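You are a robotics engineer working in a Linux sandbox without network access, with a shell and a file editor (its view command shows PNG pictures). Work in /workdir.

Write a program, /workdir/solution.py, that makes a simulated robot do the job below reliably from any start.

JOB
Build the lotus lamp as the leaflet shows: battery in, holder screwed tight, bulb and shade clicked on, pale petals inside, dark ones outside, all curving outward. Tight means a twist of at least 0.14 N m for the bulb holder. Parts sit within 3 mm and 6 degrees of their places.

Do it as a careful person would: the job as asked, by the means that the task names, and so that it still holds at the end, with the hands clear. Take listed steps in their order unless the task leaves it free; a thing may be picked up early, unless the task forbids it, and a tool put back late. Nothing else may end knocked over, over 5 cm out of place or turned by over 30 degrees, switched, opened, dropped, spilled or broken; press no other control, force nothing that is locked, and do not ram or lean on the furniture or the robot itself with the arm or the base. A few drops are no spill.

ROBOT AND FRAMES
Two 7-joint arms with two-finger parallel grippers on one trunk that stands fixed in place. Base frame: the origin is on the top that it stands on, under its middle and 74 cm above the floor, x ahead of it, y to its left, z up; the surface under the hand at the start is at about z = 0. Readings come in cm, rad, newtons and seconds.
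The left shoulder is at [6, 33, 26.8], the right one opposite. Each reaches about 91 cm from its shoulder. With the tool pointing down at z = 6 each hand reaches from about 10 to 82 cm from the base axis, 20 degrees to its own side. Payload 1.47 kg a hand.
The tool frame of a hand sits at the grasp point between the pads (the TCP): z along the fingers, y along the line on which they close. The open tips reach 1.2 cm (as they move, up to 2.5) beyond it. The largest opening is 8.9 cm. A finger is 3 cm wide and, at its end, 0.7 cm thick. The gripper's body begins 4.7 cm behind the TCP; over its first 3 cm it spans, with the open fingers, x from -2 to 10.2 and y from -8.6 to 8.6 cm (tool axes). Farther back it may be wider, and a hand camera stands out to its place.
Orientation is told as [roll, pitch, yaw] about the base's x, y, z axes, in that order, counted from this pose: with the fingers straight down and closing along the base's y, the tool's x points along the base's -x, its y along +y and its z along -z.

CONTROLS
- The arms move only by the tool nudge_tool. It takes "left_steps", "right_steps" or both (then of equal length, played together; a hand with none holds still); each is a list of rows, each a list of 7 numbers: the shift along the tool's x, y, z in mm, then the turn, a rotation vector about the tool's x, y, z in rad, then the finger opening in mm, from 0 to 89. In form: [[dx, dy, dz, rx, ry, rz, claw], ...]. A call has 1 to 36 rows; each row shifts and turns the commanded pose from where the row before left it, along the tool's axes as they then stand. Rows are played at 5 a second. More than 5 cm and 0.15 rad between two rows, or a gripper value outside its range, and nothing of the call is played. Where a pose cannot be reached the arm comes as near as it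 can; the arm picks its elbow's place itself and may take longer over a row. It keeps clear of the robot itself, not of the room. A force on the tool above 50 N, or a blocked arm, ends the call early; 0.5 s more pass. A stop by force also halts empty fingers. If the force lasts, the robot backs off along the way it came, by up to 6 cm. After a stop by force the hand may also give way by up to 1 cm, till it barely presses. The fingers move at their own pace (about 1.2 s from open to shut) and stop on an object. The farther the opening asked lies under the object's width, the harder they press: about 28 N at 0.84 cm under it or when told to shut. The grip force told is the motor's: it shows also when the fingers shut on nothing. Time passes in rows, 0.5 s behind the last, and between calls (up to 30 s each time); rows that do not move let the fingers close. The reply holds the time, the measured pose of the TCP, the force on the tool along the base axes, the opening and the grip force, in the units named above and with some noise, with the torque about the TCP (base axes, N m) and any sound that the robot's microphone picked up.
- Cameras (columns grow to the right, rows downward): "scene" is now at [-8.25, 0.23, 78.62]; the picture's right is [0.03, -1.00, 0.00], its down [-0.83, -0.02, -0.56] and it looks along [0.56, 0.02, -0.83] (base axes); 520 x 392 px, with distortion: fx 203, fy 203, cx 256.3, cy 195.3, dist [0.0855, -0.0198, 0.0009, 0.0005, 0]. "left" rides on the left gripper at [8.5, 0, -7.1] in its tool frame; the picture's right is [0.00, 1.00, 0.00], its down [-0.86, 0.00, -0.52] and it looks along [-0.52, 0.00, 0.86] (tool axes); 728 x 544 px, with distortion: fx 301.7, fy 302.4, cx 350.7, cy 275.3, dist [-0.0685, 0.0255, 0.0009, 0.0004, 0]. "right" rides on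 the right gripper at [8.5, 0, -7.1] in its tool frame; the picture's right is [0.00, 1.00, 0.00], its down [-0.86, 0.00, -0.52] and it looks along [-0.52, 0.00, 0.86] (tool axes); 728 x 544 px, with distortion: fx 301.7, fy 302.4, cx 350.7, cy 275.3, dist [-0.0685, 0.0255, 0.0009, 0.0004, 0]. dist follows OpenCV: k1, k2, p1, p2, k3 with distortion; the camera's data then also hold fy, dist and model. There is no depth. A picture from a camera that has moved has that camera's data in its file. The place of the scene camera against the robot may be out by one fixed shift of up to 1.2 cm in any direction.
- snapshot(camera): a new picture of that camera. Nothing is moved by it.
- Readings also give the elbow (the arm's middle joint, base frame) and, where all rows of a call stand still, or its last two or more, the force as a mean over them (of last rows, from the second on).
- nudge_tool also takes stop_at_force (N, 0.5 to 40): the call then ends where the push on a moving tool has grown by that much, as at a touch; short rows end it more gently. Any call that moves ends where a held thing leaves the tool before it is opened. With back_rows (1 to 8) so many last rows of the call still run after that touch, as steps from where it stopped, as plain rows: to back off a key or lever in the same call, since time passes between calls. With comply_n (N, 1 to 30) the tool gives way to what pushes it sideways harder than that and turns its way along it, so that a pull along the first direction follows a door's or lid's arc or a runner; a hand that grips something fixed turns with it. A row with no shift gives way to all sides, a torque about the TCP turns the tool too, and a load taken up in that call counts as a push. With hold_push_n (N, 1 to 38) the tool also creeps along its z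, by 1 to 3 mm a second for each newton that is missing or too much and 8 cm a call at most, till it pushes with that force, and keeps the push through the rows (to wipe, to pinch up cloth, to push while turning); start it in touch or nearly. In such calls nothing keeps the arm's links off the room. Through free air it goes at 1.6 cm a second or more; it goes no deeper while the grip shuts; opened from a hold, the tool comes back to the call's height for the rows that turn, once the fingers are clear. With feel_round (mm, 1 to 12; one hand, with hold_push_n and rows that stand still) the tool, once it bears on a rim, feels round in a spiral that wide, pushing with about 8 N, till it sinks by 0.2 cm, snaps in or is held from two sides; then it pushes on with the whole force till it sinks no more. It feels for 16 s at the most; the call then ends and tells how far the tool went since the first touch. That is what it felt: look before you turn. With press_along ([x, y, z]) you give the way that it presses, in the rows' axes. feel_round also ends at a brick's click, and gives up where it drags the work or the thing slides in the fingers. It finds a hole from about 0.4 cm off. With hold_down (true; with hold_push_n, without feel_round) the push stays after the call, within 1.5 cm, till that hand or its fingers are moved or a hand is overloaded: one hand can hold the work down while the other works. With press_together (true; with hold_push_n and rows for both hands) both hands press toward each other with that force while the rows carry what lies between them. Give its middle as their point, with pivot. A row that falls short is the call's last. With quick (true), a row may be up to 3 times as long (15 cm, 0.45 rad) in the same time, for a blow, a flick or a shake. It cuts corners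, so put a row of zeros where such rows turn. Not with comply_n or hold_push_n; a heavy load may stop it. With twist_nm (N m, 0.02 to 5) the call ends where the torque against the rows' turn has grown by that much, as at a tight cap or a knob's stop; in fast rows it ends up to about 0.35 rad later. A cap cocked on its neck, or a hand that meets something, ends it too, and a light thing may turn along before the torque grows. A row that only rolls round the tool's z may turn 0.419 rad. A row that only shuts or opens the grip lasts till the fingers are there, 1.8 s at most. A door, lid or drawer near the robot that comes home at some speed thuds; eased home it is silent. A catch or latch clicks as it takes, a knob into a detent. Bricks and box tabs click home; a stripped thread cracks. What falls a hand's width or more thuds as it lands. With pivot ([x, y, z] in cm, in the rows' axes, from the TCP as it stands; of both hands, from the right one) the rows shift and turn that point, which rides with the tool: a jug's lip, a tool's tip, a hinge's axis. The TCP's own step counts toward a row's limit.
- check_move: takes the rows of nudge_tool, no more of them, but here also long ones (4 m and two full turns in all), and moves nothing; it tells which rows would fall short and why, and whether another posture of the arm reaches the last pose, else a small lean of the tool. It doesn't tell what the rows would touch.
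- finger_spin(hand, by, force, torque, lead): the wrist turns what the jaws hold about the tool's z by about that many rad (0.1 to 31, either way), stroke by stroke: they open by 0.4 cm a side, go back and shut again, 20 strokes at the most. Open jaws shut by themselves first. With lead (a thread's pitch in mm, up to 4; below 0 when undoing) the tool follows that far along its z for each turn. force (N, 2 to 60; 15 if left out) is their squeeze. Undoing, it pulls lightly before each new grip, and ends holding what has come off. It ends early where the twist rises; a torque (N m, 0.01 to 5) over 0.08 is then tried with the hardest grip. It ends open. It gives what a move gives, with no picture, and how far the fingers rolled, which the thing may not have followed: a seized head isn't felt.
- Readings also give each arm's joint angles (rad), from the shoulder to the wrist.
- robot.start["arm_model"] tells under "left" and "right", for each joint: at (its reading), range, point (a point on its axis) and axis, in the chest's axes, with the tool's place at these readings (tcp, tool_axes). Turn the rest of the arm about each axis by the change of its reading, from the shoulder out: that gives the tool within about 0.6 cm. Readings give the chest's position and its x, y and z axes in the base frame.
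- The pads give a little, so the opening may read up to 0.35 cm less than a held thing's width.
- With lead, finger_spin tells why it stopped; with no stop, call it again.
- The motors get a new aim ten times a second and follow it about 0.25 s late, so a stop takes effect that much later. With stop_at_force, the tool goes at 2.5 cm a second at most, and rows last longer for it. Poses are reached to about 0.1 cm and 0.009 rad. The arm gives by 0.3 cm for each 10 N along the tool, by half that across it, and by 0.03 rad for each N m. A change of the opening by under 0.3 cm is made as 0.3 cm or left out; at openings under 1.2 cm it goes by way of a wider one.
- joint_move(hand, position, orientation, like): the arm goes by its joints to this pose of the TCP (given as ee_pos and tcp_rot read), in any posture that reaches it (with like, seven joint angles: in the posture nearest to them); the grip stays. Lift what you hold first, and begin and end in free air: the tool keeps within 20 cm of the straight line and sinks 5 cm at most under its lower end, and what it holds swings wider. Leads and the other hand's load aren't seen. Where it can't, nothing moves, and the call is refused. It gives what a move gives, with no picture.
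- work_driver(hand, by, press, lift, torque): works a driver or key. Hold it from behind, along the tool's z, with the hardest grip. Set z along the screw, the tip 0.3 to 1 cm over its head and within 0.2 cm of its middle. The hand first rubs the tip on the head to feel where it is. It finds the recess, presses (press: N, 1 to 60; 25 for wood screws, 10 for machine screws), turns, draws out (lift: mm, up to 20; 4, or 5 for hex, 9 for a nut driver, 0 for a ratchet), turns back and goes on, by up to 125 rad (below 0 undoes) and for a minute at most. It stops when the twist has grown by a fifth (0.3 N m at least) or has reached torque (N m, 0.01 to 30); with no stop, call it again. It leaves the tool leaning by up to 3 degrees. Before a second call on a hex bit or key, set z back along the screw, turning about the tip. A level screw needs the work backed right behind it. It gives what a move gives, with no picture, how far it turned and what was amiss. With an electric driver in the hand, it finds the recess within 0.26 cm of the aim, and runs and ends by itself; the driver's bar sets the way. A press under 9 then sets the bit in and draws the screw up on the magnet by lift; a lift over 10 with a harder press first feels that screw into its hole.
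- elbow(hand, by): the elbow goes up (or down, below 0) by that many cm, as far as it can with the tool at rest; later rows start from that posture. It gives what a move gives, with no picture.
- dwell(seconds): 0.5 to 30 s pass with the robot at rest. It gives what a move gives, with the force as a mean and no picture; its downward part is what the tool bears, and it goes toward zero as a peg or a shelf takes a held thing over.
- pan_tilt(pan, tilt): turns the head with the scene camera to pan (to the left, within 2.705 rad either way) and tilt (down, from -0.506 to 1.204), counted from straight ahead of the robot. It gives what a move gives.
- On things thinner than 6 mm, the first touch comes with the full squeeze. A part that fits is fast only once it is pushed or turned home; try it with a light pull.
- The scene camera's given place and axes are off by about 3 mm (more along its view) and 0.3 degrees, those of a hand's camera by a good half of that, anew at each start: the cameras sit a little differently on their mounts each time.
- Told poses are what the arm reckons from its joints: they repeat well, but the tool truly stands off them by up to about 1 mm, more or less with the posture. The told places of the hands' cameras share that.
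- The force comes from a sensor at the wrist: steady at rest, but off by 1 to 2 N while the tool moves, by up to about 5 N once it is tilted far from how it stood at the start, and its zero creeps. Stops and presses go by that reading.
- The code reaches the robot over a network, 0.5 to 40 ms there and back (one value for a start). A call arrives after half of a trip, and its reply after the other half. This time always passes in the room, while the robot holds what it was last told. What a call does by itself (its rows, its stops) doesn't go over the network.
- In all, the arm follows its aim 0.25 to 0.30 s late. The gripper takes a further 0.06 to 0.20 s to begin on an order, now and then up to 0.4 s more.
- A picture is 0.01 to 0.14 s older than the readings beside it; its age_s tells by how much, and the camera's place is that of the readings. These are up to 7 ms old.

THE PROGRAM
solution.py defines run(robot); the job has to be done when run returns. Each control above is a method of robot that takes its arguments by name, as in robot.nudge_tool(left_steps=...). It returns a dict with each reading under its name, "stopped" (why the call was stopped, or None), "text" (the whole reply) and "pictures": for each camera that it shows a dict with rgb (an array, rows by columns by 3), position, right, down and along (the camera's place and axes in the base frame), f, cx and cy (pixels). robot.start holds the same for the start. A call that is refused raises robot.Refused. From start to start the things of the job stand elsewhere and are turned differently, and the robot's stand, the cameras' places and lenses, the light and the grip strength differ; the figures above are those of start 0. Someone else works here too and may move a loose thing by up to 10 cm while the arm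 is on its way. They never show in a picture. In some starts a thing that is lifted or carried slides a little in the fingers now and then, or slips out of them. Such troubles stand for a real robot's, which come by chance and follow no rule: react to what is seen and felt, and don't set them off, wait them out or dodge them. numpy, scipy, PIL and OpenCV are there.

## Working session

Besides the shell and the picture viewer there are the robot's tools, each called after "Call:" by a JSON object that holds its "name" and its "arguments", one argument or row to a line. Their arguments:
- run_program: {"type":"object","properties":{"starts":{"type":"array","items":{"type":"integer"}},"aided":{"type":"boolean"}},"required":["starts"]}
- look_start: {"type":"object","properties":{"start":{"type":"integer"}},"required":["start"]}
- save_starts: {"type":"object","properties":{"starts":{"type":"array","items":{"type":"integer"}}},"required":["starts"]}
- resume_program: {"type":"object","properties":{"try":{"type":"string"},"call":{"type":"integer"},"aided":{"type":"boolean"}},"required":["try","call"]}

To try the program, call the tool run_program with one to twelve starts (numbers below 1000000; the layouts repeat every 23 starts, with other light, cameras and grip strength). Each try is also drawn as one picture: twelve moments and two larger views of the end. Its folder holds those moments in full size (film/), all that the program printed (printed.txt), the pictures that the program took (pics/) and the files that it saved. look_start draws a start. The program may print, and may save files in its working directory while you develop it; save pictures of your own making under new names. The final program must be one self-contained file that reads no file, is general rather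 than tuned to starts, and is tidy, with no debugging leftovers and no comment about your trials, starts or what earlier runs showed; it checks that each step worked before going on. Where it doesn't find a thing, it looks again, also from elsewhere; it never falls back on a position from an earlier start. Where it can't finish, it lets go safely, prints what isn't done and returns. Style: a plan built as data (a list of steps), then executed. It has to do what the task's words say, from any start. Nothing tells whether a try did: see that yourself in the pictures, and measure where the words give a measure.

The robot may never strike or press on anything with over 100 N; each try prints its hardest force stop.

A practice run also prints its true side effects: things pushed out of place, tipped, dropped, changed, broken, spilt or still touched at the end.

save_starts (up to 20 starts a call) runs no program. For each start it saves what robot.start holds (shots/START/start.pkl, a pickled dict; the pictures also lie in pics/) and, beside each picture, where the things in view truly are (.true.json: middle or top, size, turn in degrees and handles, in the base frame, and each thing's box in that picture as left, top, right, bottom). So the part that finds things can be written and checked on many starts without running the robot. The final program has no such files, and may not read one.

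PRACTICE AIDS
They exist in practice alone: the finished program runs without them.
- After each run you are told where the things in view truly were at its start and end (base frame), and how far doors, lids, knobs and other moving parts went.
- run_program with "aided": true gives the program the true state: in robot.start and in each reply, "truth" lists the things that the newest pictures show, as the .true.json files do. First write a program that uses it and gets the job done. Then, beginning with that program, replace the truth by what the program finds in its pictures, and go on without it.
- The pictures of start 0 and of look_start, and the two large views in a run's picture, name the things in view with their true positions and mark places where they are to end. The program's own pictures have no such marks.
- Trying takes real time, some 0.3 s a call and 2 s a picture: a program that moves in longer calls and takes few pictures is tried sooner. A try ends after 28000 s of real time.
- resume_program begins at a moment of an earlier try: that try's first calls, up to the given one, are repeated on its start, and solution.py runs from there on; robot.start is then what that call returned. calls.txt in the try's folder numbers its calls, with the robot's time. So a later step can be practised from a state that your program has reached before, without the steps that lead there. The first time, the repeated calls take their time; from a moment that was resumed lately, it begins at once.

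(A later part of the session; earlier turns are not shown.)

```bash
cd /workdir; cat src/00_head.py src/10_arms.py src/20_shapes.py
```

```text
"""Builds the lotus lamp with two arms, from parts that lie scattered over the board.

Lengths are in cm, angles in rad, and a pose is a 4 x 4 matrix in the base frame.
"""
import copy
import functools
import itertools
from dataclasses import dataclass

import cv2
import numpy as np
from scipy import ndimage
from scipy.spatial import cKDTree
from scipy.spatial.transform import Rotation

cv2.setNumThreads(1)

# ---------------------------------------------------------------------------- geometry

EX, EY, EZ = np.eye(3)
FINGERS_DOWN = np.diag([-1.0, 1.0, -1.0])


class Trouble(Exception):
    """An attempt failed; the step may be tried afresh."""


class Changed(Trouble):
    """Things near a spot are not as they were believed to be."""

    def __init__(self, message, spot):
        super().__init__(message)
        self.spot = spot


class Missing(Trouble):
    """None of the known parts will do."""


def unit(v):
    v = np.asarray(v, float)
    return v / np.maximum(np.linalg.norm(v, axis=-1, keepdims=True), 1e-9)


def spin(vector):
    return Rotation.from_rotvec(vector).as_matrix()


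def unspin(matrix):
    return Rotation.from_matrix(matrix).as_rotvec()


def frame(axes=np.eye(3), origin=(0, 0, 0)):
    pose = np.eye(4)
    pose[:3, :3], pose[:3, 3] = axes, origin
    return pose


def shift(x=0.0, y=0.0, z=0.0):
    return frame(origin=(x, y, z))


def turn(axis, angle):
    return frame(spin(np.asarray(axis, float) * angle))


def inverse(pose):
    return frame(pose[:3, :3].T, -pose[:3, :3].T @ pose[:3, 3])


def carry(pose, points):
    return np.asarray(points) @ pose[:3, :3].T + pose[:3, 3]


def aim(z, x, origin=(0, 0, 0)):
    """The pose with this z axis whose x axis lies nearest to x."""
    z = unit(z)
    y = unit(np.cross(z, x))
    return frame(np.c_[np.cross(y, z), y, z], origin)


def heading(angle):
    return np.array([np.cos(angle), np.sin(angle), 0.0])


def tool_pose(origin, roll=0.0, pitch=0.0, yaw=0.0):
    return frame(Rotation.from_euler('xyz', [roll, pitch, yaw]).as_matrix() @ FINGERS_DOWN, origin)


def apart(a, b):
    """Distance and angle between two poses."""
    return np.linalg.norm(a[:3, 3] - b[:3, 3]), np.linalg.norm(unspin(a[:3, :3].T @ b[:3, :3]))


def angle_between(a, b):
    return np.arccos(np.clip(unit(a) @ unit(b), -1, 1))


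def blend(a, b, share):
    axes = a[:3, :3] @ spin(share * unspin(a[:3, :3].T @ b[:3, :3]))
    return frame(axes, a[:3, 3] + share * (b[:3, 3] - a[:3, 3]))


# ---------------------------------------------------------------------------- arms

FULL_OPEN = 8.9
CAMERA = frame(np.c_[EY, unit([-0.8567, 0, -0.5156]), unit([-0.5156, 0, 0.8567])], (8.5, 0, -7.1))


def tip_reach(width):
    """How far the fingertips stand beyond the TCP at this opening."""
    return np.sqrt(5.5 ** 2 - (width / 2 - 0.9) ** 2) - 3.0


def hand_balls(width):
    """Balls (x, y, z, radius) round the hand and wrist, in the tool frame."""
    tip, half = tip_reach(width), width / 2
    balls = [(0, 0, -7.8, 4.4), (0, 0, -12, 4.8), (0, 0, -18, 5.0), (0, 0, -24, 6.5),
             (8.7, 0, -7.6, 3.2), (5.5, 0, -11, 2.5)]
    for side in (-1, 1):
        balls += [(0, side * (half + 0.5), tip - 1.2, 1.9), (0, side * (half + 1.2), tip - 3.6, 2.0),
                  (0, side * (half + 2.3), tip - 6.0, 1.9), (0, side * 3.6, -6.8, 2.6)]
    return np.array(balls, float)


class Chain:
    """Kinematics of one arm, for many postures at a time."""

    def __init__(self, model, chest):
        self.at = np.array(model['at'])
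        self.low, self.high = np.array(model['range']).T + [[0.1], [-0.1]]
        self.low[0] = 0.1                     # below this the shoulder's housing sweeps the leaflet
        self.low[3] = 0.55                    # short of the stretched elbow
        self.points = carry(chest, model['point'])
        self.axes = unit(model['axis']) @ chest[:3, :3].T
        self.tool = chest @ frame(spin(unspin(np.array(model['tool_axes']).T)), model['tcp'])
        self.cross = np.array([np.cross(np.eye(3), axis) for axis in self.axes])

    def forward(self, q):
        """Tool poses, joint points and joint axes."""
        angle = (q - self.at)[..., None, None]
        turns = np.eye(3) + np.sin(angle) * self.cross + (1 - np.cos(angle)) * (self.cross @ self.cross)
        points, axes = np.empty((2, len(q), 7, 3))
        rot, offset = np.broadcast_to(np.eye(3), (len(q), 3, 3)), 0.0
        for i in range(7):
            points[:, i], axes[:, i] = rot @ self.points[i] + offset, rot @ self.axes[i]
            rot = rot @ turns[:, i]
            offset = points[:, i] - rot @ self.points[i]
        tools = np.tile(np.eye(4), (len(q), 1, 1))
        tools[:, :3, :3], tools[:, :3, 3] = rot @ self.tool[:3, :3], rot @ self.tool[:3, 3] + offset
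        return tools, points, axes

    def solve(self, goals, seeds, rounds=36, settle=True):
        """Postures near the seeds that reach the goals, and which of them do.

        With settle the spare freedom is used to keep off the joints' ends.
        """
        q, weight = np.array(seeds, float), np.ones(np.shape(seeds))
        for k in range(rounds + 1):
            tools, points, axes = self.forward(q)
            error = np.c_[(goals[..., :3, 3] - tools[:, :3, 3]) / 25,
                          unspin(goals[..., :3, :3] @ tools[:, :3, :3].transpose(0, 2, 1))]
            if k == rounds:
                break
            jac = np.concatenate([np.cross(axes, tools[:, None, :3, 3] - points) / 25, axes], 2)
            pull = np.zeros_like(q)
            if settle and k < rounds - 6:
                pull = 0.5 * (np.clip(q, self.low + 0.4, self.high - 0.4) - q)
            weighted = jac * weight[..., None]
            rest = error - np.einsum('nij,ni->nj', jac, pull)
            normal = jac.transpose(0, 2, 1) @ weighted + 3e-4 * np.eye(6)
            step = pull + (weighted @ np.linalg.solve(normal, rest[..., None]))[..., 0]
            q += step * np.minimum(1, 0.4 / (np.abs(step).max(1, keepdims=True) + 1e-9))
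            if settle:
                q[:, 6] = (q[:, 6] + np.pi) % (2 * np.pi) - np.pi
                held = np.clip(q[:, :6], self.low[:6], self.high[:6])
                weight[:, :6] = np.where(held == q[:, :6], 1.0, 0.03)
                q[:, :6] = held
        inside = ((q > self.low - 0.05) & (q < self.high + 0.05)).all(1)
        return q, inside & (np.abs(error).max(1) < 2e-3)

    def strain(self, q):
        """How awkward the postures are."""
        near_end = np.clip(q, self.low + 0.35, self.high - 0.35) - q
        straight_wrist = np.maximum(0, 0.4 - np.abs(q[..., 5]))
        return (20 * (near_end ** 2).sum(-1) + 12 * straight_wrist ** 2 + 0.15 * q[..., 4] ** 2
                + 0.15 * q[..., 2] ** 2 + 0.15 * q[..., 1] ** 2)


class Arm:
    """One arm: its readings, its moves and what it holds."""

    SEEDS = np.array([[q1, 0.2, 0.4 - q1, 1.8, q5, q6, 0.0]
                      for q1 in (0.5, 1.4) for q5, q6 in ((0, 1.2), (1.3, 1.2), (-1.3, 1.2), (0, -0.6))])
    SLOWNESS = np.array([1, 1, 1, 1, 0.7, 0.7, 0.4])

    def __init__(self, body, name):
        self.body, self.name = body, name
        self.side = 1 if name == 'left' else -1
        start = body.robot.start
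        chest = frame(np.array(start['chest axes']).T, start['chest position'])
        self.chain = Chain(start['arm_model'][name], chest)
        self.offset, self.mount = np.zeros(3), np.eye(4)      # by how much the told tool and camera are off
        self.target = self.pose
        self.opening = min(FULL_OPEN, self.width)
        self.held, self.grasp = None, None                    # the part's pose is given in the tool frame

    def reading(self, key):
        return np.array(self.body.reply[f'{self.name}_{key}'], float)

    pose = property(lambda self: tool_pose(self.reading('ee_pos') + self.offset, *self.reading('tcp_rot')))
    joints = property(lambda self: self.reading('joint angles'))
    width = property(lambda self: float(self.reading('gripper_width')))
    force = property(lambda self: self.reading('wrist_force'))
    grip_force = property(lambda self: float(self.reading('gripper_force')))
    holds = property(lambda self: self.width > self.opening + 0.12 and self.grip_force > 2.5)
    other = property(lambda self: self.body.arms['right' if self.name == 'left' else 'left'])

    def balls(self, q, hand=True):
        """Centres and radii of balls round the arm, and round its hand and load, in each posture."""
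        tools, points, axes = self.chain.forward(q)
        shoulder, upper, elbow, wrist = (points[:, i] for i in (1, 2, 3, 4))
        back = axes[:, 4] * np.sum(axes[:, 4] * (elbow - wrist), 1, keepdims=True)
        up, inward = unit(upper - shoulder), -self.side * axes[:, 1]
        bulge = [shoulder + 6 * inward + k * up for k in (0, 3, 6, 9, 12, 15)]
        centres = np.stack(bulge + [shoulder + 14 * up, shoulder + 20 * up, elbow]
                           + [wrist + back * s for s in (0.8, 0.55, 0.28, 0)], 1)
        radii = np.array([5.9] * 6 + [6.5, 7.0, 9.0, 7.0, 6.5, 7.5, 8.0])
        local = hand_balls(max(self.width, self.opening))
        if not hand:
            local = local[2:4]
        elif self.held:
            load = self.held.points[::6]
            local = np.r_[local, np.c_[load, np.full(len(load), 0.5)]]
        placed = local[:, :3] @ tools[:, :3, :3].transpose(0, 2, 1) + tools[:, None, :3, 3]
        return np.concatenate([centres, placed], 1), np.r_[radii, local[:, 3]]

    def room(self, q, hand=True, other=True):
        """The least gap to the room, the things and the other arm, in each posture."""
        centres, radii = self.balls(q, hand)
        gap = (centres - self.body.corner).min(-1)
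        gap = np.minimum(gap, self.body.obstacles.query(centres, distance_upper_bound=15)[0])
        if other:
            theirs, their_radii = self.other.balls(self.other.joints[None])
            between = np.linalg.norm(centres[:, :, None] - theirs[0], axis=-1) - their_radii
            gap = np.minimum(gap, between.min(-1))
        return (gap - radii).min(1)

    def postures(self, goals, other=False):
        """For each goal the postures that reach it with the arm in the clear, and their costs."""
        seeds = np.r_[self.joints[None], self.SEEDS]
        q = np.tile(seeds, (len(goals), 1))
        wanted = np.repeat(np.array(goals), len(seeds), 0)
        tools, _, axes = self.chain.forward(q)
        along = np.sum(axes[:, 6] * tools[:, :3, 2], 1)
        mix = tools[:, :3, :3].transpose(0, 2, 1) @ wanted[:, :3, :3]
        q[:, 6] += along * np.arctan2(mix[:, 1, 0] - mix[:, 0, 1], mix[:, 0, 0] + mix[:, 1, 1])
        q, reached = self.chain.solve(wanted, q)
        cost = np.full(len(q), np.inf)
        if reached.any():
            room = self.room(q[reached], hand=False, other=other)
            cost[reached] = np.where(room > 1, self.chain.strain(q[reached]) + 0.3 * np.maximum(0, 3 - room), np.inf)
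        return q.reshape(len(goals), -1, 7), cost.reshape(len(goals), -1)

    def follow(self, q, poses):
        """The postures in which straight moves through the poses would leave the arm; None if it can't."""
        path, last = [q], self.chain.forward(q[None])[0][0]
        for pose in poses:
            distance, angle = apart(last, pose)
            count = int(max(distance / 3, angle / 0.15)) + 1
            for k in range(count):
                q, reached = self.chain.solve(blend(last, pose, (k + 1) / count), path[-1][None], 3, settle=False)
                if not reached[0] or np.abs(q[0] - path[-1]).max() > 0.45:
                    return None
                path.append(q[0])
            last = pose

    def clear(self, path):
        """Whether the postures keep a margin, which may shrink to what there is at the two ends."""
        room = self.room(path)
        tools = self.chain.forward(path)[0][:, :3, 3]
        need = np.full(len(path), 2.0)
        for end in (0, -1):
            need = np.minimum(need, room[end] - 0.3 + 0.15 * np.linalg.norm(tools - tools[end], axis=1))
        return (room >= need).all()

    def swing_clear(self, a, b):
        path = np.linspace(a, b, int(np.abs(b - a).max() / 0.07) + 3)
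        tools = self.chain.forward(path)[0][:, :3, 3]
        strays = np.linalg.norm(tools - np.linspace(tools[0], tools[-1], len(tools)), axis=1).max()
        return strays < 18 and tools[:, 2].min() > tools[[0, -1], 2].min() - 4.5 and self.clear(path)

    def route(self, goal):
        """Postures to swing through on the way to the goal posture."""
        start = self.joints
        if self.swing_clear(start, goal):
            return [goal]
        mids = np.array([start + share * (goal - start) for share in (0.5, 0.2, 0.8)])
        tools = self.chain.forward(mids)[0]
        offsets = [(0, 0, 7), (0, 0, 14), (-4, 10, 8), (-6, 22, 12), (6, 8, 10)]
        wanted = np.array([shift(x, self.side * y, z) @ tool for x, y, z in offsets for tool in tools])
        vias, reached = self.chain.solve(wanted, np.tile(mids, (len(offsets), 1)), 14, settle=False)
        rests = [[0.5, -0.3, -0.4, 2.0, 0, 1.4, q7] for q7 in (start[6], goal[6])]
        vias = np.r_[vias[reached], rests]
        vias = vias[self.room(vias) > 2]
        first = [via for via in vias if self.swing_clear(start, via)]
        last = [via for via in vias if self.swing_clear(via, goal)]
        for a, b in sorted(itertools.product(first, last), key=lambda pair: np.abs(pair[0] - pair[1]).sum()):
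            if np.array_equal(a, b):
                return [a, goal]
            if self.swing_clear(a, b):
                return [a, b, goal]
        return None

    def swing(self, q, pose=None):
        pose = self.chain.forward(q[None])[0][0] if pose is None else pose
        angles = Rotation.from_matrix(pose[:3, :3] @ FINGERS_DOWN).as_euler('xyz')
        self.body.call('joint_move', hand=self.name, position=(pose[:3, 3] - self.offset).tolist(),
                       orientation=angles.tolist(), like=q.tolist())
        self.target = pose
        if self.body.reply['stopped'] or apart(self.pose, pose)[0] > 1:
            self.target = self.pose
            raise Trouble(f'the {self.name} arm was stopped on its way: {self.body.reply["stopped"]}')

    def way(self, goal, then=()):
        """Postures to swing through to the goal, none if the straight line will do; None if there is no way.

        The last posture also serves the straight moves that are to follow.
        """
        def serves(q):
            path = self.follow(q, then)
            return path is not None and self.room(path, hand=False, other=False).min() > 0.7

        distance, angle = apart(self.pose, goal)
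        if distance < 25 and angle < 1.2:
            path = self.follow(self.joints, [goal])
            if path is not None and self.chain.strain(path[-1]) < 3 and self.clear(path) and serves(path[-1]):
                return []
        (q,), (cost,) = self.postures([goal], other=True)
        cost = cost + 0.4 * np.abs(q - self.joints) @ self.SLOWNESS
        routes = (self.route(q[i]) for i in np.argsort(cost)[:min(5, np.isfinite(cost).sum())] if serves(q[i]))
        return next(filter(None, routes), None)

    def travel(self, goal, then=(), opening=None):
        """Goes through free air to the goal."""
        route = self.way(goal, then)
        if route is None:
            raise Trouble(f'the {self.name} arm finds no way to {goal[:3, 3].round()}')
        for q in route:
            self.swing(q, goal if q is route[-1] else None)
        if not route or opening not in (None, self.opening):
            self.slide(goal, opening=opening, must=True)

    def choose(self, goals, extra=0.0, tries=4):
        """The number of the handiest goal to which there is a way, or None."""
        cost = self.effort(goals) + extra
        return next((i for i in np.argsort(cost)[:tries] if np.isfinite(cost[i]) and self.way(goals[i]) is not None), None)

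    def rest(self):
        """Gets out of the other arm's way."""
        if self.side * self.pose[1, 3] < 30 or self.pose[2, 3] < 24:
            goals = [tool_pose((40, 38 * self.side, 28), yaw=yaw) for yaw in np.arange(0.4, 6, 0.8)]
            self.travel(goals[self.choose(goals) or 0])

    def watch(self, eye, spot, azimuths=np.arange(0, 6.2, np.pi / 4)):
        """Takes a picture of the spot from the eye, clear above the fingers; None if the arm can't get there."""
        goals = [aim(np.subtract(spot, eye), heading(azimuth), eye) @ turn(EX, -0.2) @ inverse(CAMERA)
                 for azimuth in azimuths]
        best = self.choose(goals)
        if best is None:
            return None
        self.travel(goals[best], opening=None if self.held else FULL_OPEN)
        return self.look()

    def effort(self, goals):
        """How awkward and how far it is to go to each of the goals; infinite if out of reach."""
        q, cost = self.postures(goals)
        return (cost + 0.4 * np.abs(q - self.joints) @ self.SLOWNESS).min(1)

    def rows(self, poses, step=4.0, turn_step=0.14):
        rows, last = [], self.target
        for pose in poses:
            distance, angle = apart(last, pose)
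            count = max(1, int(np.ceil(max(distance / step, angle / turn_step))))
            line = [blend(last, pose, k / count) for k in range(count + 1)]
            for a, b in zip(line, line[1:]):
                move = inverse(a) @ b
                rows.append([*(10 * move[:3, 3]).tolist(), *unspin(move[:3, :3]).tolist(), 10 * self.opening])
            last = pose
        return rows

    def play(self, rows, **options):
        """Plays the rows and returns why they were stopped, or None."""
        for first in range(0, len(rows), 36):
            stopped = self.body.call('nudge_tool', **{f'{self.name}_steps': rows[first:first + 36]}, **options)['stopped']
            if stopped:
                self.target = self.pose
                return stopped
        return None

    def slide(self, *poses, step=4.0, opening=None, must=False, **options):
        """Moves the tool along straight lines and returns why it was stopped, or None."""
        if opening is not None:
            self.opening = float(np.clip(opening, 0, FULL_OPEN))
        rows, self.target = self.rows(poses, step), poses[-1]
        stopped = self.play(rows, **options)
        if 'hold_push_n' in options or 'comply_n' in options or apart(self.pose, self.target)[0] > 1.2:
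            self.target = self.pose
        if must and (stopped or apart(self.pose, poses[-1])[0] > 1.2):
            raise Trouble(f'the {self.name} hand fell short: {stopped}')
        return stopped

    def feel(self, goal, force, fine=1.5, step=0.2):
        """Moves to the goal, the last stretch slowly, and returns by how much a touch left it short."""
        distance = apart(self.target, goal)[0]
        near = blend(goal, self.target, min(1.0, fine / max(distance, 1e-6)))
        rows = self.rows([near], 0.5) if distance > fine else []
        self.target = near if rows else self.target
        rows += self.rows([goal], step)
        self.target = goal
        return apart(self.pose, goal)[0] if self.play(rows, stop_at_force=force) else 0.0

    def grip(self, opening):
        """Sets the fingers and returns the opening that they reach."""
        self.slide(self.target, opening=opening)
        return self.width

    def push(self, force, rows, **options):
        """Presses with this force for some rows."""
        self.play([[0, 0, 0, 0, 0, 0, 10 * self.opening]] * rows, hold_push_n=force, **options)
        self.target = self.pose

    def check(self):
        if not self.holds:
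            raise Trouble(f'the {self.held.kind.name} has slipped out of the {self.name} hand')

    def measure(self, views, play=(0.5, 0.15)):
        """Finds how the part sits in the hand, and returns by how much its foot has shifted."""
        self.check()
        views = [view.within(self.pose, 0.04 if view.camera == self.name else 0.12) for view in views]
        fit = fit_in_hand(self.held, views, play)
        if fit.support < 0.25:
            raise Trouble(f'the {fit.kind.name} in the {self.name} hand is not to be made out')
        moved, self.held = apart(fit.pose, self.held.pose)[0], fit
        return moved

    def slipped(self, view):
        """Whether the hand's own view shows that the part has slid in the fingers."""
        self.check()
        fit = fit_in_hand(self.held, [view.within(self.pose, 0.04)], (0.4, 0.1))
        if fit.support > 0.25 and apart(fit.pose, self.held.pose)[0] < 0.4:
            self.measure([view], (0.1, 0.02))
            return False
        return True

    def look(self):
        """A picture of the hand's camera, without what the two hands hide."""
        view = View(self.body.robot.snapshot(camera=self.name)['pictures'][self.name], self.offset, self.mount)
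        for arm in (self, self.other):
            if np.linalg.norm(arm.pose[:3, 3] - view.place) < 30:
                view.add_hand(arm.pose, arm.width, arm is self)
        view.camera = self.name
        view.balance(self.body.board)
        return view


class Body:
    """The robot: its latest reply, its two arms, and the points and the corner of the room that they keep clear of."""

    def __init__(self, robot):
        self.robot, self.reply, self.snaps = robot, robot.start, 0
        self.obstacles, self.corner, self.board = None, None, np.zeros((0, 3))
        self.arms = {name: Arm(self, name) for name in ('left', 'right')}

    def call(self, control, **arguments):
        try:
            self.reply = getattr(self.robot, control)(**arguments)
        except self.robot.Refused as refusal:
            raise Trouble(f'{control} was refused: {refusal}') from refusal
        self.snaps += 'snap' in str(self.reply.get('heard'))
        return self.reply


# ---------------------------------------------------------------------------- shapes

# Each material's range of purpleness, warmth and lightness (logarithms, see View.colours).
MATERIALS = {
    'pale': ((0.3, 0.98), (-0.15, 0.4), (4.2, 9)),
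    'dark': ((0.9, 9), (0.0, 0.7), (3.0, 9)),
    'tab': ((-0.4, 0.05), (0.54, 1.15), (3.8, 9)),
    'brass': ((-9, -0.28), (0.25, 9), (3.0, 9)),
    'flame': ((-9, -0.28), (0.35, 1.25), (4.45, 9)),
    'blue': ((-0.15, 0.35), (-9, 0.08), (3.0, 4.9)),
    'white': ((-0.22, 0.14), (-0.15, 0.31), (4.95, 9)),
    'steel': ((-0.22, 0.14), (-0.15, 0.33), (4.25, 9)),
    'black': ((-0.3, 0.16), (-0.15, 0.6), (0, 4.3)),
}
NAMES = list(MATERIALS)
RANGES = np.array(list(MATERIALS.values()), np.float32)


def likeness(colours, material):
    """How well the colours fit a material (a name, or one number for each colour), from 0 to 1."""
    limits = RANGES[NAMES.index(material) if isinstance(material, str) else material]
    inside = np.minimum(colours - limits[..., 0], limits[..., 1] - colours)
    return np.clip(0.5 + inside / np.float32([0.25, 0.16, 0.4]), 0, 1).prod(-1)


class Shape:
    """A solid made of rings of points along its z axis, with a material for each band between two rings."""

    def __init__(self, rings, materials):
        rings = np.asarray(rings, float)
        count, around = rings.shape[:2]
        index = np.arange(count * around).reshape(count, around)
        beside = np.roll(index, -1, 1)
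        self.points = rings.reshape(-1, 3)
        self.faces = np.stack([index[:-1], beside[:-1], beside[1:], index[1:]], -1).reshape(-1, 4)
        self.materials = np.repeat([NAMES.index(name) for name in materials], around)
        a, b, c, d = self.points[self.faces].transpose(1, 0, 2)
        self.centres, self.normals = (a + b + c + d) / 4, unit(np.cross(c - a, d - b))
        self.middle = (self.points.min(0) + self.points.max(0)) / 2

        edges = np.r_[np.stack([index[1:-1], beside[1:-1], index[:-2], index[1:-1]], -1).reshape(-1, 4),
                      np.stack([beside[:-1], beside[1:], index[:-1], beside[:-1]], -1).reshape(-1, 4)]
        lengths = np.linalg.norm(self.points[edges[:, 0]] - self.points[edges[:, 1]], axis=1)
        counts = np.ceil(lengths / 0.35 - 0.05).astype(int)
        share = np.concatenate([(np.arange(n) + 0.5) / n for n in counts if n])[:, None]
        edges = np.repeat(edges, counts, 0)
        first, last = self.points[edges[:, 0]], self.points[edges[:, 1]]
        self.marks, self.runs, self.sides = first + share * (last - first), unit(last - first), edges[:, 2:]
        self.mark_edges = edges[:, :2], share

        spans = np.linalg.norm(b - a, axis=1) + np.linalg.norm(c - d, axis=1)
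        skin = [self.marks] + [np.linspace(a[i] + s * (d[i] - a[i]), b[i] + s * (c[i] - b[i]), int(spans[i]) + 2)
                               for i in np.flatnonzero(spans > 1.6) for s in (0.25, 0.75)]
        skin = np.concatenate(skin)
        self.skin = skin[np.unique(np.round(skin / 0.4), axis=0, return_index=True)[1]]


def turned(profile, around=20):
    """A round solid from (height, radius, material of the band up to there)."""
    circle = np.array([heading(angle) for angle in np.arange(around) * 2 * np.pi / around])
    return Shape([z * EZ + r * circle for z, r, _ in profile], [material for *_, material in profile[1:]])


def box_ring(centre, half_width, half_depth, normal=EY):
    return [centre + x * half_width * EX + y * half_depth * normal for x, y in ((1, 1), (-1, 1), (-1, -1), (1, -1))]


class Petal(Shape):
    """A petal: z runs from the end of its tab toward the tip, x across, and the blade bends toward y."""

    TAB = 2.42
    STATIONS = (0, 0.1, 0.2, 0.3, 0.4, 0.5, 0.6, 0.7, 0.8, 0.88, 0.95, 1)
    WIDTHS = (0.51, 0.72, 0.87, 0.975, 1, 0.99, 0.935, 0.83, 0.67, 0.49, 0.29, 0.09)

    def __init__(self, material, rise, bend, half_width):
        self.material, self.rise, self.bend, self.half_width = material, rise, bend, half_width
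        rings = [box_ring(0 * EZ, 0, 0), box_ring(0 * EZ, 0.8, 0.4), box_ring(self.TAB * EZ, 0.8, 0.4)]
        for share, width in zip(self.STATIONS, self.WIDTHS):
            section = self.section(share)
            rings.append(box_ring(section[:3, 3], width * half_width, 0.175, section[:3, 1]))
        super().__init__(rings + [box_ring(section[:3, 3], 0, 0)], ['tab'] * 3 + [material] * len(self.STATIONS))

    def section(self, share):
        """The frame on the blade's midline, at this share of the way from its root to its tip."""
        return aim((0, 1.49 * self.bend * np.cos(1.49 * share), self.rise), EX,
                   (0, 0.08 + self.bend * np.sin(1.49 * share), self.TAB + share * self.rise))


PALE, DARK = Petal('pale', 9.0, 2.46, 2.22), Petal('dark', 10.2, 4.2, 2.7)
BATTERY = turned([(0, 0, None), (0, 1.52, 'steel'), (0.6, 1.52, 'steel'), (2.8, 1.52, 'blue'), (3.4, 1.52, 'steel'),
                  (3.4, 0, 'steel')])
HOLDER = turned([(0, 0, None), (0, 2.4, 'black'), (3.1, 2.4, 'black'), (3.1, 1.78, 'black'), (3.9, 1.78, 'brass'),
                 (3.9, 0.52, 'brass'), (3.9, 0, 'black')])
BULB = turned([(0, 0, None), (0, 0.4, 'steel'), (0.8, 0.4, 'steel'), (0.8, 0.81, 'white'), (1.95, 0.81, 'white'),
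               (2.4, 0.98, 'flame'), (2.9, 0.99, 'flame'), (3.7, 0.65, 'flame'), (4.57, 0.18, 'flame'),
               (4.57, 0, 'flame')], 14)
SHADE = turned([(0, 0, None), (0, 2.26, 'white'), (5.82, 2.26, 'white'), (6.6, 1.35, 'white'), (6.6, 0, 'white')], 24)


def hand_boxes(width):
    """Boxes (low corner, high corner) round the fingers, the gripper's body and the camera, in the tool frame."""
    tip, half = tip_reach(width), width / 2
    finger = np.array([[(-1.5, 0, -4), (1.5, 0.7, 0)], [(-0.9, 0.7, -4), (0.9, 1.25, -0.8)],
                       [(-1.5, 0.2, -6.3), (1.5, 1.9, -4)], [(-1.2, 1.9, -7.5), (1.2, 3.3, -4.7)],
                       [(-1.2, 3.3, -9), (1.2, 5, -5.6)]]) + (0, half, tip)
    body = [[(-2.6, -5.6, -7.7), (2.6, 5.6, -4.7)], [(-4, -5.6, -16), (4, 5.6, -7.2)], [(5.5, -2.4, -11), (10.4, 2.4, -5.6)]]
    return np.r_[finger, np.sort(finger * (1, -1, 1), 1), body]


def box_gaps(boxes, points):
    """Each point's distance from the nearest box; below zero inside."""
    over = np.maximum(boxes[:, 0] - points[..., None, :], points[..., None, :] - boxes[:, 1])
    return (np.linalg.norm(np.maximum(over, 0), axis=-1) + np.minimum(over.max(-1), 0)).min(-1)


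def box_corners(boxes):
    return np.stack([boxes[:, pick, (0, 1, 2)] for pick in itertools.product((0, 1), repeat=3)], 1)
```

```bash
cd /workdir; cat src/30_views.py src/35_base.py src/40_kinds.py
```

```text
# ---------------------------------------------------------------------------- pictures

WOOD = np.float32([-0.13, 0.43, 5.0])


class View:
    """A picture of a hand camera, with the pose that it was taken from."""

    def __init__(self, picture, offset=np.zeros(3), mount=np.eye(4)):
        axes = np.array([picture['right'], picture['down'], picture['along']], float).T
        self.told = frame(spin(unspin(axes)), picture['position'] + offset)
        self.pose = self.told @ mount
        self.rgb, self.tint = picture['rgb'], np.zeros(3, np.float32)
        self.lens = np.array([[picture['f'], 0, picture['cx']], [0, picture['fy'], picture['cy']], [0, 0, 1]])
        self.dist = np.array(picture['dist'], float)
        self.framed = np.zeros(self.rgb.shape[:2], np.uint8)
        self.framed[5:495, 5:-5] = 1          # the gripper's body fills the rows below
        self.free, self.hands, self.slack = self.framed.copy(), [], 0.06

    place = property(lambda self: self.pose[:3, 3])

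    def project(self, points):
        local = (points - self.place) @ self.pose[:3, :3]
        depth = np.maximum(local[..., 2], 0.1)
        x, y = np.clip(local[..., 0] / depth, -2, 2), np.clip(local[..., 1] / depth, -2, 2)
        k1, k2, p1, p2, k3 = self.dist
        r = x * x + y * y
        grow = 1 + r * (k1 + r * (k2 + r * k3)) + 2 * (p1 * y + p2 * x)
        return np.stack([self.lens[0, 0] * (x * grow + p2 * r) + self.lens[0, 2],
                         self.lens[1, 1] * (y * grow + p1 * r) + self.lens[1, 2]], -1)

    def rays(self, pixels):
        flat = cv2.undistortPoints(np.array(pixels, float).reshape(-1, 1, 2), self.lens, self.dist)[:, 0]
        return unit(np.c_[flat, np.ones(len(flat))] @ self.pose[:3, :3].T)

    def at_height(self, pixels, z):
        rays = self.rays(pixels)
        return self.place + rays * ((z - self.place[2]) / np.minimum(rays[:, 2], -0.05))[:, None]

    def colours(self, pixels=None):
        """Purpleness, warmth and lightness at the pixels, or everywhere."""
        rgb = self.rgb if pixels is None else sample(self.rgb, pixels)
        mix = np.float32([[1, 1, 1 / 3], [-2, 0, 1 / 3], [1, -1, 1 / 3]])
        return np.log(rgb + np.float32(8)) @ mix - self.tint

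    def balance(self, board):
        """Takes out the picture's exposure and colour cast, judged by these points on the wooden board."""
        pixels = self.project(board)
        self.tint = np.zeros(3, np.float32)
        colours = self.colours(pixels)
        wood = (sample(self.free, pixels) > 0) & (np.abs(colours - WOOD) < (0.2, 0.22, 0.9)).all(1)
        nearest = np.argsort(np.linalg.norm(board[wood] - self.place, axis=1))[:500]
        if len(nearest) > 40:
            self.tint = np.median(colours[wood][nearest], 0) - WOOD

    def sees(self, points):
        """Whether the points are in the picture, with no hand before them."""
        seen = sample(self.framed, self.project(points)) > 0
        for boxes, pose in self.hands:
            eye, spots = carry(inverse(pose), self.place), carry(inverse(pose), points)
            cuts = (boxes + [[-0.12], [0.12]] - eye) / (spots - eye + 1e-9)[:, None, None]
            seen &= (np.maximum(cuts.min(2).max(-1), 0) > np.minimum(cuts.max(2).min(-1), 1)).all(1)
        return seen

    def add_hand(self, pose, width, own):
        boxes = hand_boxes(width)[:10 if own else None]
        self.hands.append((boxes, pose))
        for corners in carry(pose, box_corners(boxes)):
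            if ((corners - self.place) @ self.pose[:3, 2]).min() > 1:
                cv2.fillConvexPoly(self.free, cv2.convexHull(self.project(corners).astype(np.int32)), 0)

    def behind(self, things):
        """The same picture without what these things hide."""
        view, mask = copy.copy(self), np.zeros_like(self.free)
        for thing in things:
            if ((thing.points - self.place) @ self.pose[:3, 2]).min() > 1:
                mask |= paint(self, thing.kind.shape, thing.pose)[0]
        mask = cv2.dilate(mask, np.ones((3, 3))) == 0
        view.free, view.framed = self.free * mask, self.framed * mask
        return view

    def within(self, pose, slack):
        """The same picture, placed in the frame of this pose, which is known to within the slack."""
        view = copy.copy(self)
        view.pose, view.slack = inverse(pose) @ self.pose, slack
        view.hands = [(boxes, inverse(pose) @ hand) for boxes, hand in self.hands]
        return view


def sample(image, pixels):
    """The image's values at these places; zero outside of it."""
    if not pixels.size:
        return np.zeros(pixels.shape[:-1] + image.shape[2:], image.dtype)
    grid = pixels.astype(np.float32).reshape(-1, pixels.shape[-2], 2)
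    return cv2.remap(image, grid, None, cv2.INTER_LINEAR).reshape(pixels.shape[:-1] + image.shape[2:])


def paint(view, shape, pose):
    """A picture of the shape's materials (numbered from 1), and which of its faces are turned to the camera."""
    to_camera = carry(inverse(pose), view.place) - shape.centres
    front = np.sum(to_camera * shape.normals, 1) > 0
    corners = np.round(view.project(carry(pose, shape.points)) * 8).astype(np.int32)[shape.faces]
    image = np.zeros(view.free.shape, np.uint8)
    for face in np.flatnonzero(front)[np.argsort(-np.sum(to_camera[front] ** 2, 1))]:
        cv2.fillConvexPoly(image, corners[face], int(shape.materials[face]) + 1, 8, 3)
    return image, front


def outline(view, shape, pose):
    """The shape's visible edges: points, their pixels, their outward normals in the picture, and the material inside."""
    image, front = paint(view, shape, pose)
    one, two = shape.sides.T
    rim = front[one] != front[two]
    seam = front[one] & front[two] & (shape.materials[one] != shape.materials[two])
    marks = np.flatnonzero(rim | seam)
    one, two = one[marks], two[marks]
    inner = np.where(front[one] & (~front[two] | (shape.materials[one] < shape.materials[two])), one, two)
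    outward = np.where(rim[marks, None], shape.normals[one] + shape.normals[two],
                       shape.centres[one + two - inner] - shape.centres[inner])
    spots = shape.marks[marks]
    pixels, ahead, out = view.project(carry(pose, [spots, spots + 0.1 * shape.runs[marks], spots + 0.05 * outward]))
    normals = unit(ahead - pixels) @ [[0, 1], [-1, 0]]
    normals *= np.sign(np.sum(normals * (out - pixels), 1, keepdims=True))
    material = shape.materials[inner]
    within, without = sample(image, np.round([pixels - 1.2 * normals, pixels + 2 * normals]))
    keep = (within == material + 1) & (without != material + 1) & view.sees(carry(pose, spots))
    return spots[keep], pixels[keep], normals[keep], material[keep]


def find_edges(view, pixels, normals, material, reach):
    """Where along each normal the material ends, in pixels, and how clear that edge is.

    With no material it looks for the end of a yellow gleam.
    """
    steps = np.arange(-reach - 3, reach + 3.1, 0.5)
    line = pixels[:, None] + steps[:, None] * normals[:, None]
    rgb = ndimage.gaussian_filter1d(sample(view.rgb, line).astype(np.float32), 1.2 if material is None else 2, 1)
    change = (rgb[:, 4:-6] - rgb[:, 6:-4]) / (rgb[:, 5:-5].mean(-1, keepdims=True) + 40)
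    if material is None:
        contrast = np.maximum(change @ np.float32([0.5, 0.5, -0.5]), 0)
        clarity = np.sqrt(contrast)
    else:
        grey, like = change.mean(-1), likeness(view.colours(line), material[:, None])
        contrast = np.sqrt(0.5 * grey ** 2 + 4 * ((change - grey[..., None]) ** 2).sum(-1))
        clarity = np.sqrt(contrast) * (0.15 + like[:, :-10]) * (1 - 0.6 * like[:, 10:])
    peak = (contrast[:, 1:-1] >= contrast[:, :-2]) & (contrast[:, 1:-1] >= contrast[:, 2:])
    steps, clarity = steps[6:-6], clarity[:, 1:-1] * peak
    rows, best = np.arange(len(pixels)), np.argmax(clarity * np.exp(-0.5 * (steps / reach) ** 2), 1)
    before, at, after = (contrast[rows, best + k] for k in range(3))
    fine = np.clip(0.25 * (before - after) / np.minimum(before - 2 * at + after, -1e-6), -0.5, 0.5)
    return steps[best] + fine, np.minimum(clarity[rows, best] / 0.3, 1)


def twist(change):
    return frame(spin(change[3:]), change[:3])


NUDGES = np.array([twist(0.01 * row) for row in np.eye(7, 6, -1)])


def refine(shape, pose, views, reaches=(7, 5, 3, 2, 2), play=(1.5, 0.4), edges=outline):
    """Moves the shape until its outline lies on the edges in the views.

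    play is how far its place and its turn may be off. Returns the pose and the share of the outline that was found.
    """
    centre, count = shift(*shape.middle), 6 + 2 * len(views)
    slack = [view.slack * view.lens[0, 0] / np.linalg.norm(carry(pose, shape.middle) - view.place) for view in views]
    stiffness = 1 / np.r_[np.repeat(play, 6 // len(play)), np.repeat(slack, 2)] ** 2
    total, support = np.zeros(count), 0.0
    for reach in reaches:
        slopes, offsets, clarities = [], [], []
        for i, view in enumerate(views):
            spots, pixels, normals, material = edges(view, shape, pose)
            if len(spots):
                moved = pose @ centre @ NUDGES @ inverse(centre)
                moved = view.project(spots @ moved[:, :3, :3].transpose(0, 2, 1) + moved[:, None, :3, 3])
                own = slice(6 + 2 * i, 8 + 2 * i)
                slope = np.zeros((len(spots), count))
                slope[:, :6], slope[:, own] = 100 * np.sum((moved[1:] - moved[0]) * normals, -1).T, normals
                offset, clarity = find_edges(view, pixels + total[own], normals, material, reach)
                slopes.append(slope)
                offsets.append(offset)
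                clarities.append(clarity)
        if sum(map(len, offsets)) < 15:
            return pose, 0.0
        slope, offset, clarity = map(np.concatenate, (slopes, offsets, clarities))
        change = np.zeros(count)
        for scale in np.geomspace(reach, reach / 3.5, 5):
            weight = 0.3 * clarity ** 2 / (1 + ((offset - slope @ change) / scale) ** 2) ** 2
            change = np.linalg.solve((slope.T * weight) @ slope + np.diag(stiffness),
                                     slope.T @ (weight * offset) - stiffness * total)
        pose, total = pose @ centre @ twist(change[:6]) @ inverse(centre), total + change
        support = np.mean(clarity / (1 + (offset - slope @ change) ** 2))
    return pose, float(support)


# ---------------------------------------------------------------------------- the lamp's base

SOCKET_TOP, CUP_TOP, BOARD_TOP = 4.68, 5.18, 0.88
SOCKETS = {PALE: [turn(EZ, (k - 2) * np.pi / 4) @ shift(0, 4.62, SOCKET_TOP) for k in range(8)],
           DARK: [turn(EZ, (k - 1.5) * np.pi / 4) @ shift(0, 7.45, SOCKET_TOP) for k in range(8)]}
STANDS = [shift(x, side * y, 2.8) @ turn(EZ, np.pi / 2)
          for side in (-1, 1) for x in (-8.2, 0, 8.2) for y in (20, 28, 36) if x >= 0 or y < 36]


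class Rims:
    """The bright rims of the sockets, in the frame of the lamp's base: origin under its middle, x as the robot's."""

    def __init__(self):
        spots, outward = [], []
        for (width, depth), sink, sign in (((2.3, 1.48), 0.1, 1), ((1.64, 0.84), 0.25, -1)):
            for side in (-1, 1):
                spots += [(s * width / 2, side * depth / 2, -sink) for s in (-0.7, -0.25, 0.25, 0.7)]
                spots += [(side * width / 2, s * depth / 2, -sink) for s in (-0.4, 0.4)]
                outward += [sign * side * EY] * 4 + [sign * side * EX] * 2
        sockets = SOCKETS[PALE] + SOCKETS[DARK]
        self.spots = np.concatenate([carry(socket, spots) for socket in sockets])
        self.outward = np.concatenate([outward @ socket[:3, :3].T for socket in sockets])
        self.middle = SOCKET_TOP * EZ

    def edges(self, view, _, pose):
        pixels, ahead, out = view.project(carry(pose, [self.spots, self.spots + 0.1 * np.cross(self.outward, EZ),
                                                       self.spots + 0.05 * self.outward]))
        normals = unit(ahead - pixels) @ [[0, 1], [-1, 0]]
        normals *= np.sign(np.sum(normals * (out - pixels), 1, keepdims=True))
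        keep = (sample(view.free, pixels) > 0) & (view.colours(pixels)[:, 0] < 0.2)
        return self.spots[keep], pixels[keep], normals[keep], None


RIMS = Rims()


def lattice(*ranges):
    return np.stack(np.meshgrid(*[np.linspace(*span) for span in ranges], indexing='ij'), -1).reshape(-1, len(ranges))


def fixture_points():
    """Points on the base, its sockets, the stands, the leaflet and the window sill, in the frame of the base."""
    disc = lattice((-9.3, 9.3, 32), (-9.3, 9.3, 32), (2.55, 2.55, 1))
    disc = [disc[np.hypot(disc[:, 0], disc[:, 1]) < 9], [9.25 * heading(a) + 2.45 * EZ for a in np.arange(0, 6.28, 0.05)]]
    sockets = [carry(pose, lattice((-1.15, 1.15, 5), (-0.74, 0.74, 3), (-1, 0, 2))) for pose in sum(SOCKETS.values(), [])]
    stands = [carry(pose, lattice((-1.38, 1.38, 6), (-1.02, 1.02, 5), (0, 0, 1))) for pose in STANDS]
    cup = [radius * heading(a) + centre for a in np.arange(0, 6.28, 0.3)
           for radius, centre in ((1.9, CUP_TOP * EZ), (1.2, (14.4, 21.5, 1.8)))]
    leaflet = [lattice((-15.2 - 0.577 * z, 0, 1), (-21, 21, 57 if z < 8 else 29), (z, 0, 1))
               for z in np.r_[0:8:0.7, 8.7:27:1.5]]
    sill = lattice((1, 45, 23), (-58, -52.5, 3), (21, 31, 5))
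    return np.concatenate(disc + sockets + stands + [cup, sill] + leaflet)


FIXTURES = fixture_points()
BOARD = np.array([spot for spot in lattice((-14, 19, 23), (-40, 40, 54), (BOARD_TOP, 0, 1)) if np.hypot(*spot[:2]) > 12])
ROOM_CORNER = np.array([-62.5, -59.3, 1.0])


def find_base(views):
    """The pose of the lamp's base, found by the pattern of its sockets; None if the views don't show it."""
    ground = lattice((20, 72, 157), (-40, 40, 241), (SOCKET_TOP, 0, 1)).reshape(157, 241, 3)
    found = []
    for view in views:
        colours = view.colours(view.project(ground))
        gleam = likeness(colours, 'brass') * np.clip(colours[..., 2] - 3.3, 0, 1.5)
        matches = []
        for angle in np.radians(np.arange(-20, 23, 5)):
            pattern = np.zeros((61, 61), np.float32)
            pattern[tuple(np.round(3 * carry(turn(EZ, angle), RIMS.spots)[:, :2] + 30).astype(int).T)] = 1
            _, score, _, (column, row) = cv2.minMaxLoc(
                cv2.matchTemplate(gleam, cv2.GaussianBlur(pattern, (0, 0), 0.7), cv2.TM_CCOEFF))
            matches.append((score, shift(*ground[row + 30, column + 30, :2]) @ turn(EZ, angle)))
        found.append(fit_base(max(matches, key=lambda match: match[0])[1], [view], 1.0))
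    pose, support = max(found, key=lambda fit: fit[1])
    return pose if support > 0.3 else None


def fit_base(pose, views, play=0.3):
    return refine(RIMS, pose, views, (4, 3, 2, 1.5), (play, play, 0.001, 0.001, 0.001, play / 15), RIMS.edges)


def calibrate(base, views):
    """The pose of the base and how the camera sits on its mount, from one camera's views of the base."""
    def unpack(values):
        mount = twist(values[4:])
        for view in views:
            view.pose = view.told @ mount
        return base @ frame(spin(values[3] * EZ), values[:3]), mount

    def misfit(values):
        pose = unpack(values)[0]
        errors = [clarity * np.sum((view.project(carry(pose, spots)) - found) * normals, 1)
                  for view, spots, found, normals, clarity in edges]
        return np.concatenate(errors)

    spread = np.array([2, 2, 0.03, 0.1] + [0.18] * 3 + [0.003] * 3)
    values = np.zeros(len(spread))
    for reach in (6, 4, 3, 2, 1.5):
        pose, edges = unpack(values)[0], []
        for view in views:
            spots, pixels, normals, _ = RIMS.edges(view, RIMS, pose)
            if len(spots):
                offset, clarity = find_edges(view, pixels, normals, None, reach)
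                edges.append((view, spots, pixels + offset[:, None] * normals, normals, clarity))
        for _ in range(3):
            error = misfit(values)
            slope = np.array([misfit(values + 0.01 * step) - error for step in np.diag(spread)]) * 100
            weight = 0.1 / (1 + (2 * error / reach) ** 2) ** 2
            values -= spread * np.linalg.solve((slope * weight) @ slope.T + np.eye(len(spread)),
                                               slope @ (weight * error) + values / spread)
    return unpack(values)


# ---------------------------------------------------------------------------- parts and grasps

@dataclass(eq=False)
class Kind:
    """A kind of part and the ways to hold it."""
    name: str
    shape: Shape
    squeeze: float            # how far under the part's width the fingers are sent
    tips: np.ndarray          # where the fingertips are in the end grasp, the one that the part is fitted with
    width: float              # the part's width there
    sides: list               # other grasps: middle of the pads, closing axis (None: any), width, merit

    is_petal = property(lambda self: isinstance(self.shape, Petal))
    count = property(lambda self: 8 if self.is_petal else 1)

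    def end_grasps(self, lean=0.0):
        """Tool poses in the part's frame. On a petal the tool may lean in the plane of the blade."""
        centre = self.tips @ shift(z=-1.5)
        return [centre @ turn(EY, lean) @ turn(EZ, roll) @ shift(z=1.5 - tip_reach(self.width))
                for roll in np.arange(0, 6.2, np.pi if self.is_petal else np.pi / 6)]


def round_kind(name, shape, squeeze, tips, width, sides):
    return Kind(name, shape, squeeze, aim(-EZ, EX, tips * EZ), width, [(z * EZ, None, w, 0.0) for z, w in sides])


def petal_kind(name, shape):
    pinch, tip = (shape.section(share)[:3, 3] for share in (0.66, 1))
    sides = [(z * EZ, EX, 1.6, merit) for z, merit in ((0.4, 0.25), (-0.1, 0.1), (-0.6, -0.3))] + [(0.4 * EZ, EY, 0.8, 0.0)]
    sides += [(shape.section(share)[:3, 3], EX, 2 * shape.half_width, merit)
              for share, merit in ((0.22, -0.3), (0.33, 0.0), (0.43, 0.0), (0.6, -0.2))]
    sides += [(shape.section(share)[:3, 3], shape.section(share)[:3, 1], 0.55, 0.1) for share in (0.2, 0.4)]
    return Kind(name, shape, 0.42, aim(pinch - tip, EX, pinch), 0.55, sides)


BATTERY_KIND = round_kind('battery', BATTERY, 0.7, 1.9, 3.0, [(0.0, 3.0)])
HOLDER_KIND = round_kind('holder', HOLDER, 0.8, 1.6, 4.8, [(-0.2, 4.8)])
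BULB_KIND = round_kind('bulb', BULB, 0.5, 1.9, 2.0, [(0.05, 1.6)])
SHADE_KIND = round_kind('shade', SHADE, 0.6, 4.0, 4.5, [(1.9, 4.5), (1.2, 4.5), (0.4, 4.5)])
PALE_KIND, DARK_KIND = petal_kind('pale petal', PALE), petal_kind('dark petal', DARK)
KINDS = [BATTERY_KIND, HOLDER_KIND, BULB_KIND, SHADE_KIND, PALE_KIND, DARK_KIND]


@dataclass(eq=False)
class Thing:
    """A part, where it was last seen, and how well the pictures bore that out."""
    kind: Kind
    pose: np.ndarray
    support: float = 1.0

    points = property(lambda self: carry(self.pose, self.kind.shape.skin))
    middle = property(lambda self: carry(self.pose, self.kind.shape.middle))


@dataclass
class Grasp:
    """A tool pose on a part, and the part's pose in the tool frame there."""
    pose: np.ndarray
    hold: np.ndarray
    width: float
    by_end: bool
    opening: float = 0.0
    merit: float = 0.0


@functools.lru_cache(None)
def hand_points(width):
    return np.concatenate([lattice(*[(a, b, int((b - a) / (0.6 if high[2] > -2 else 1.5)) + 2) for a, b in zip(low, high)])
                           for low, high in hand_boxes(width)])


def second_grasps(kind, grasp):
    """The end grasps that stay clear of a hand which has this grasp on the part."""
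    points = hand_points(round(grasp.width, 1))
    points = points[np.linalg.norm(points - (grasp.hold @ kind.tips)[:3, 3], axis=1) < 12]
    boxes = np.r_[hand_boxes(kind.width), hand_boxes(kind.width + 1.6)]
    return (end for end in kind.end_grasps() if box_gaps(boxes, carry(inverse(grasp.hold @ end), points)).min() > 0.1)


def headroom(tips, width, opening, floor):
    """How far the fingertips, in this frame, are above the floor on their way from the opening to the width."""
    corners = carry(tips, [(x, side * y / 2, 0) for x in (-1.4, 0, 1.4) for side in (-1, 1) for y in (width, opening + 1.4)])
    return (corners[:, 2] - floor(corners)).min()


def closings(pose, axis):
    """Lines on which the fingers may close about a part, each with its cost."""
    if axis is None:
        across = unit(np.cross(pose[:3, 2], EZ))
        return [(spin(angle * pose[:3, 2]) @ across, 0.0) for angle in (0, 0.4, -0.4)]
    exact = pose[:3, :3] @ axis
    level = unit(exact * (1, 1, 0))
    lines = [(exact, 0.0)] + [(unit(exact + share * (level - exact)), 0.7 * share * abs(exact[2]))
                              for share in (0.5, 1) if 0.08 / share < abs(exact[2]) < 0.6 / share]
    return lines + [(spin(yaw * EZ) @ lines[-1][0], lines[-1][1] + 0.35) for yaw in (0.25, -0.25)]


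def grasp_poses(thing, floor):
    """Ways to take the thing as it lies, whatever is around it: the fingertips' frame, the width, and the merit."""
    kind, pose = thing.kind, thing.pose
    if pose[2, 2] > (0.8 if kind.is_petal else 0.95):
        for lean in (0, 0.35, -0.35) if kind.is_petal else (0,):
            ends = kind.end_grasps(lean)
            for end in ends[:len(ends) // 2]:
                yield pose @ end @ shift(z=tip_reach(kind.width)), kind.width, 1.0 - abs(lean), True
        return
    edges = carry(pose, kind.shape.marks)
    for spot, axis, usual, merit in kind.sides:
        for (closing, cost), tilt in itertools.product(closings(pose, axis), (0, 0.3, -0.3, 0.6, -0.6)):
            along = spin(tilt * closing) @ unit(closing[2] * closing - EZ)
            if along[2] > -0.62:
                continue
            axes = aim(along, np.cross(closing, along), carry(pose, spot))
            local = carry(inverse(axes), edges)
            local = local[(np.abs(local[:, 0]) < 1.5) & (local[:, 2] < 1.5)]
            low, high = local[:, 1].min(), local[:, 1].max()
            if not -0.6 < high - low - usual < 0.4:
                continue
            contact = max(local[np.abs(local[:, 1] - y) < 0.1, 2].mean() for y in (low, high))
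            tips = axes @ shift(0, (low + high) / 2, contact)
            deepest = min(1.2, (headroom(tips, high - low, high - low + 1.1, floor) - 0.1) / -along[2])
            for bite in [deepest] * (deepest > 0.15) + [0.4] * (deepest > 0.65):
                yield (tips @ shift(z=bite), high - low,
                       merit - cost + min(bite, 0.8, 3 * bite - 0.7) - 1.2 * (1 + along[2]) - 0.15 * abs(tilt), False)


def rank_grasps(thing, obstacles, floor):
    """The grasps that have room, best first."""
    own, grasps = thing.points, []
    near = obstacles[np.linalg.norm(obstacles - thing.middle, axis=1) < 22]
    for tips, width, merit, by_end in grasp_poses(thing, floor):
        pose = tips @ shift(z=-tip_reach(width))
        shut, back = hand_boxes(width), inverse(pose)
        if not by_end and box_gaps(shut, carry(back, own)).min() < -0.12:
            continue
        local = carry(back, near)
        local = local[(local[:, 2] < 3.3) & (np.abs(local[:, 1]) < width / 2 + 2.8 + 4 * (local[:, 2] < -1.2))
                      & (np.abs(local[:, 0]) < np.where(local[:, 2] < -3.9, 11.2, 2.3))]
        for flip in (np.eye(4), turn(EZ, np.pi)):
            gaps = []
            for margin in (0.7, 0.4):
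                wide = hand_boxes(width + 2 * margin)
                swept = np.stack([np.minimum(shut[:, 0], wide[:, 0]), np.maximum(shut[:, 1], wide[:, 1])], 1)
                swept[:, 0, 2] = -40
                gaps.append((min(margin, box_gaps(swept, carry(flip, local)).min(initial=9)), margin))
                if gaps[-1][0] > 0.4:
                    break
            gap, margin = max(gaps)
            if gap > 0:
                hold = flip @ back @ thing.pose
                in_sight = 0.1 * np.clip(carry(hold, thing.kind.shape.middle)[0], -1, 1)
                grasps.append(Grasp(pose @ flip, hold, width, by_end, width + 2 * margin, merit + 1.6 * gap + in_sight))
    return sorted(grasps, key=lambda grasp: -grasp.merit)
```

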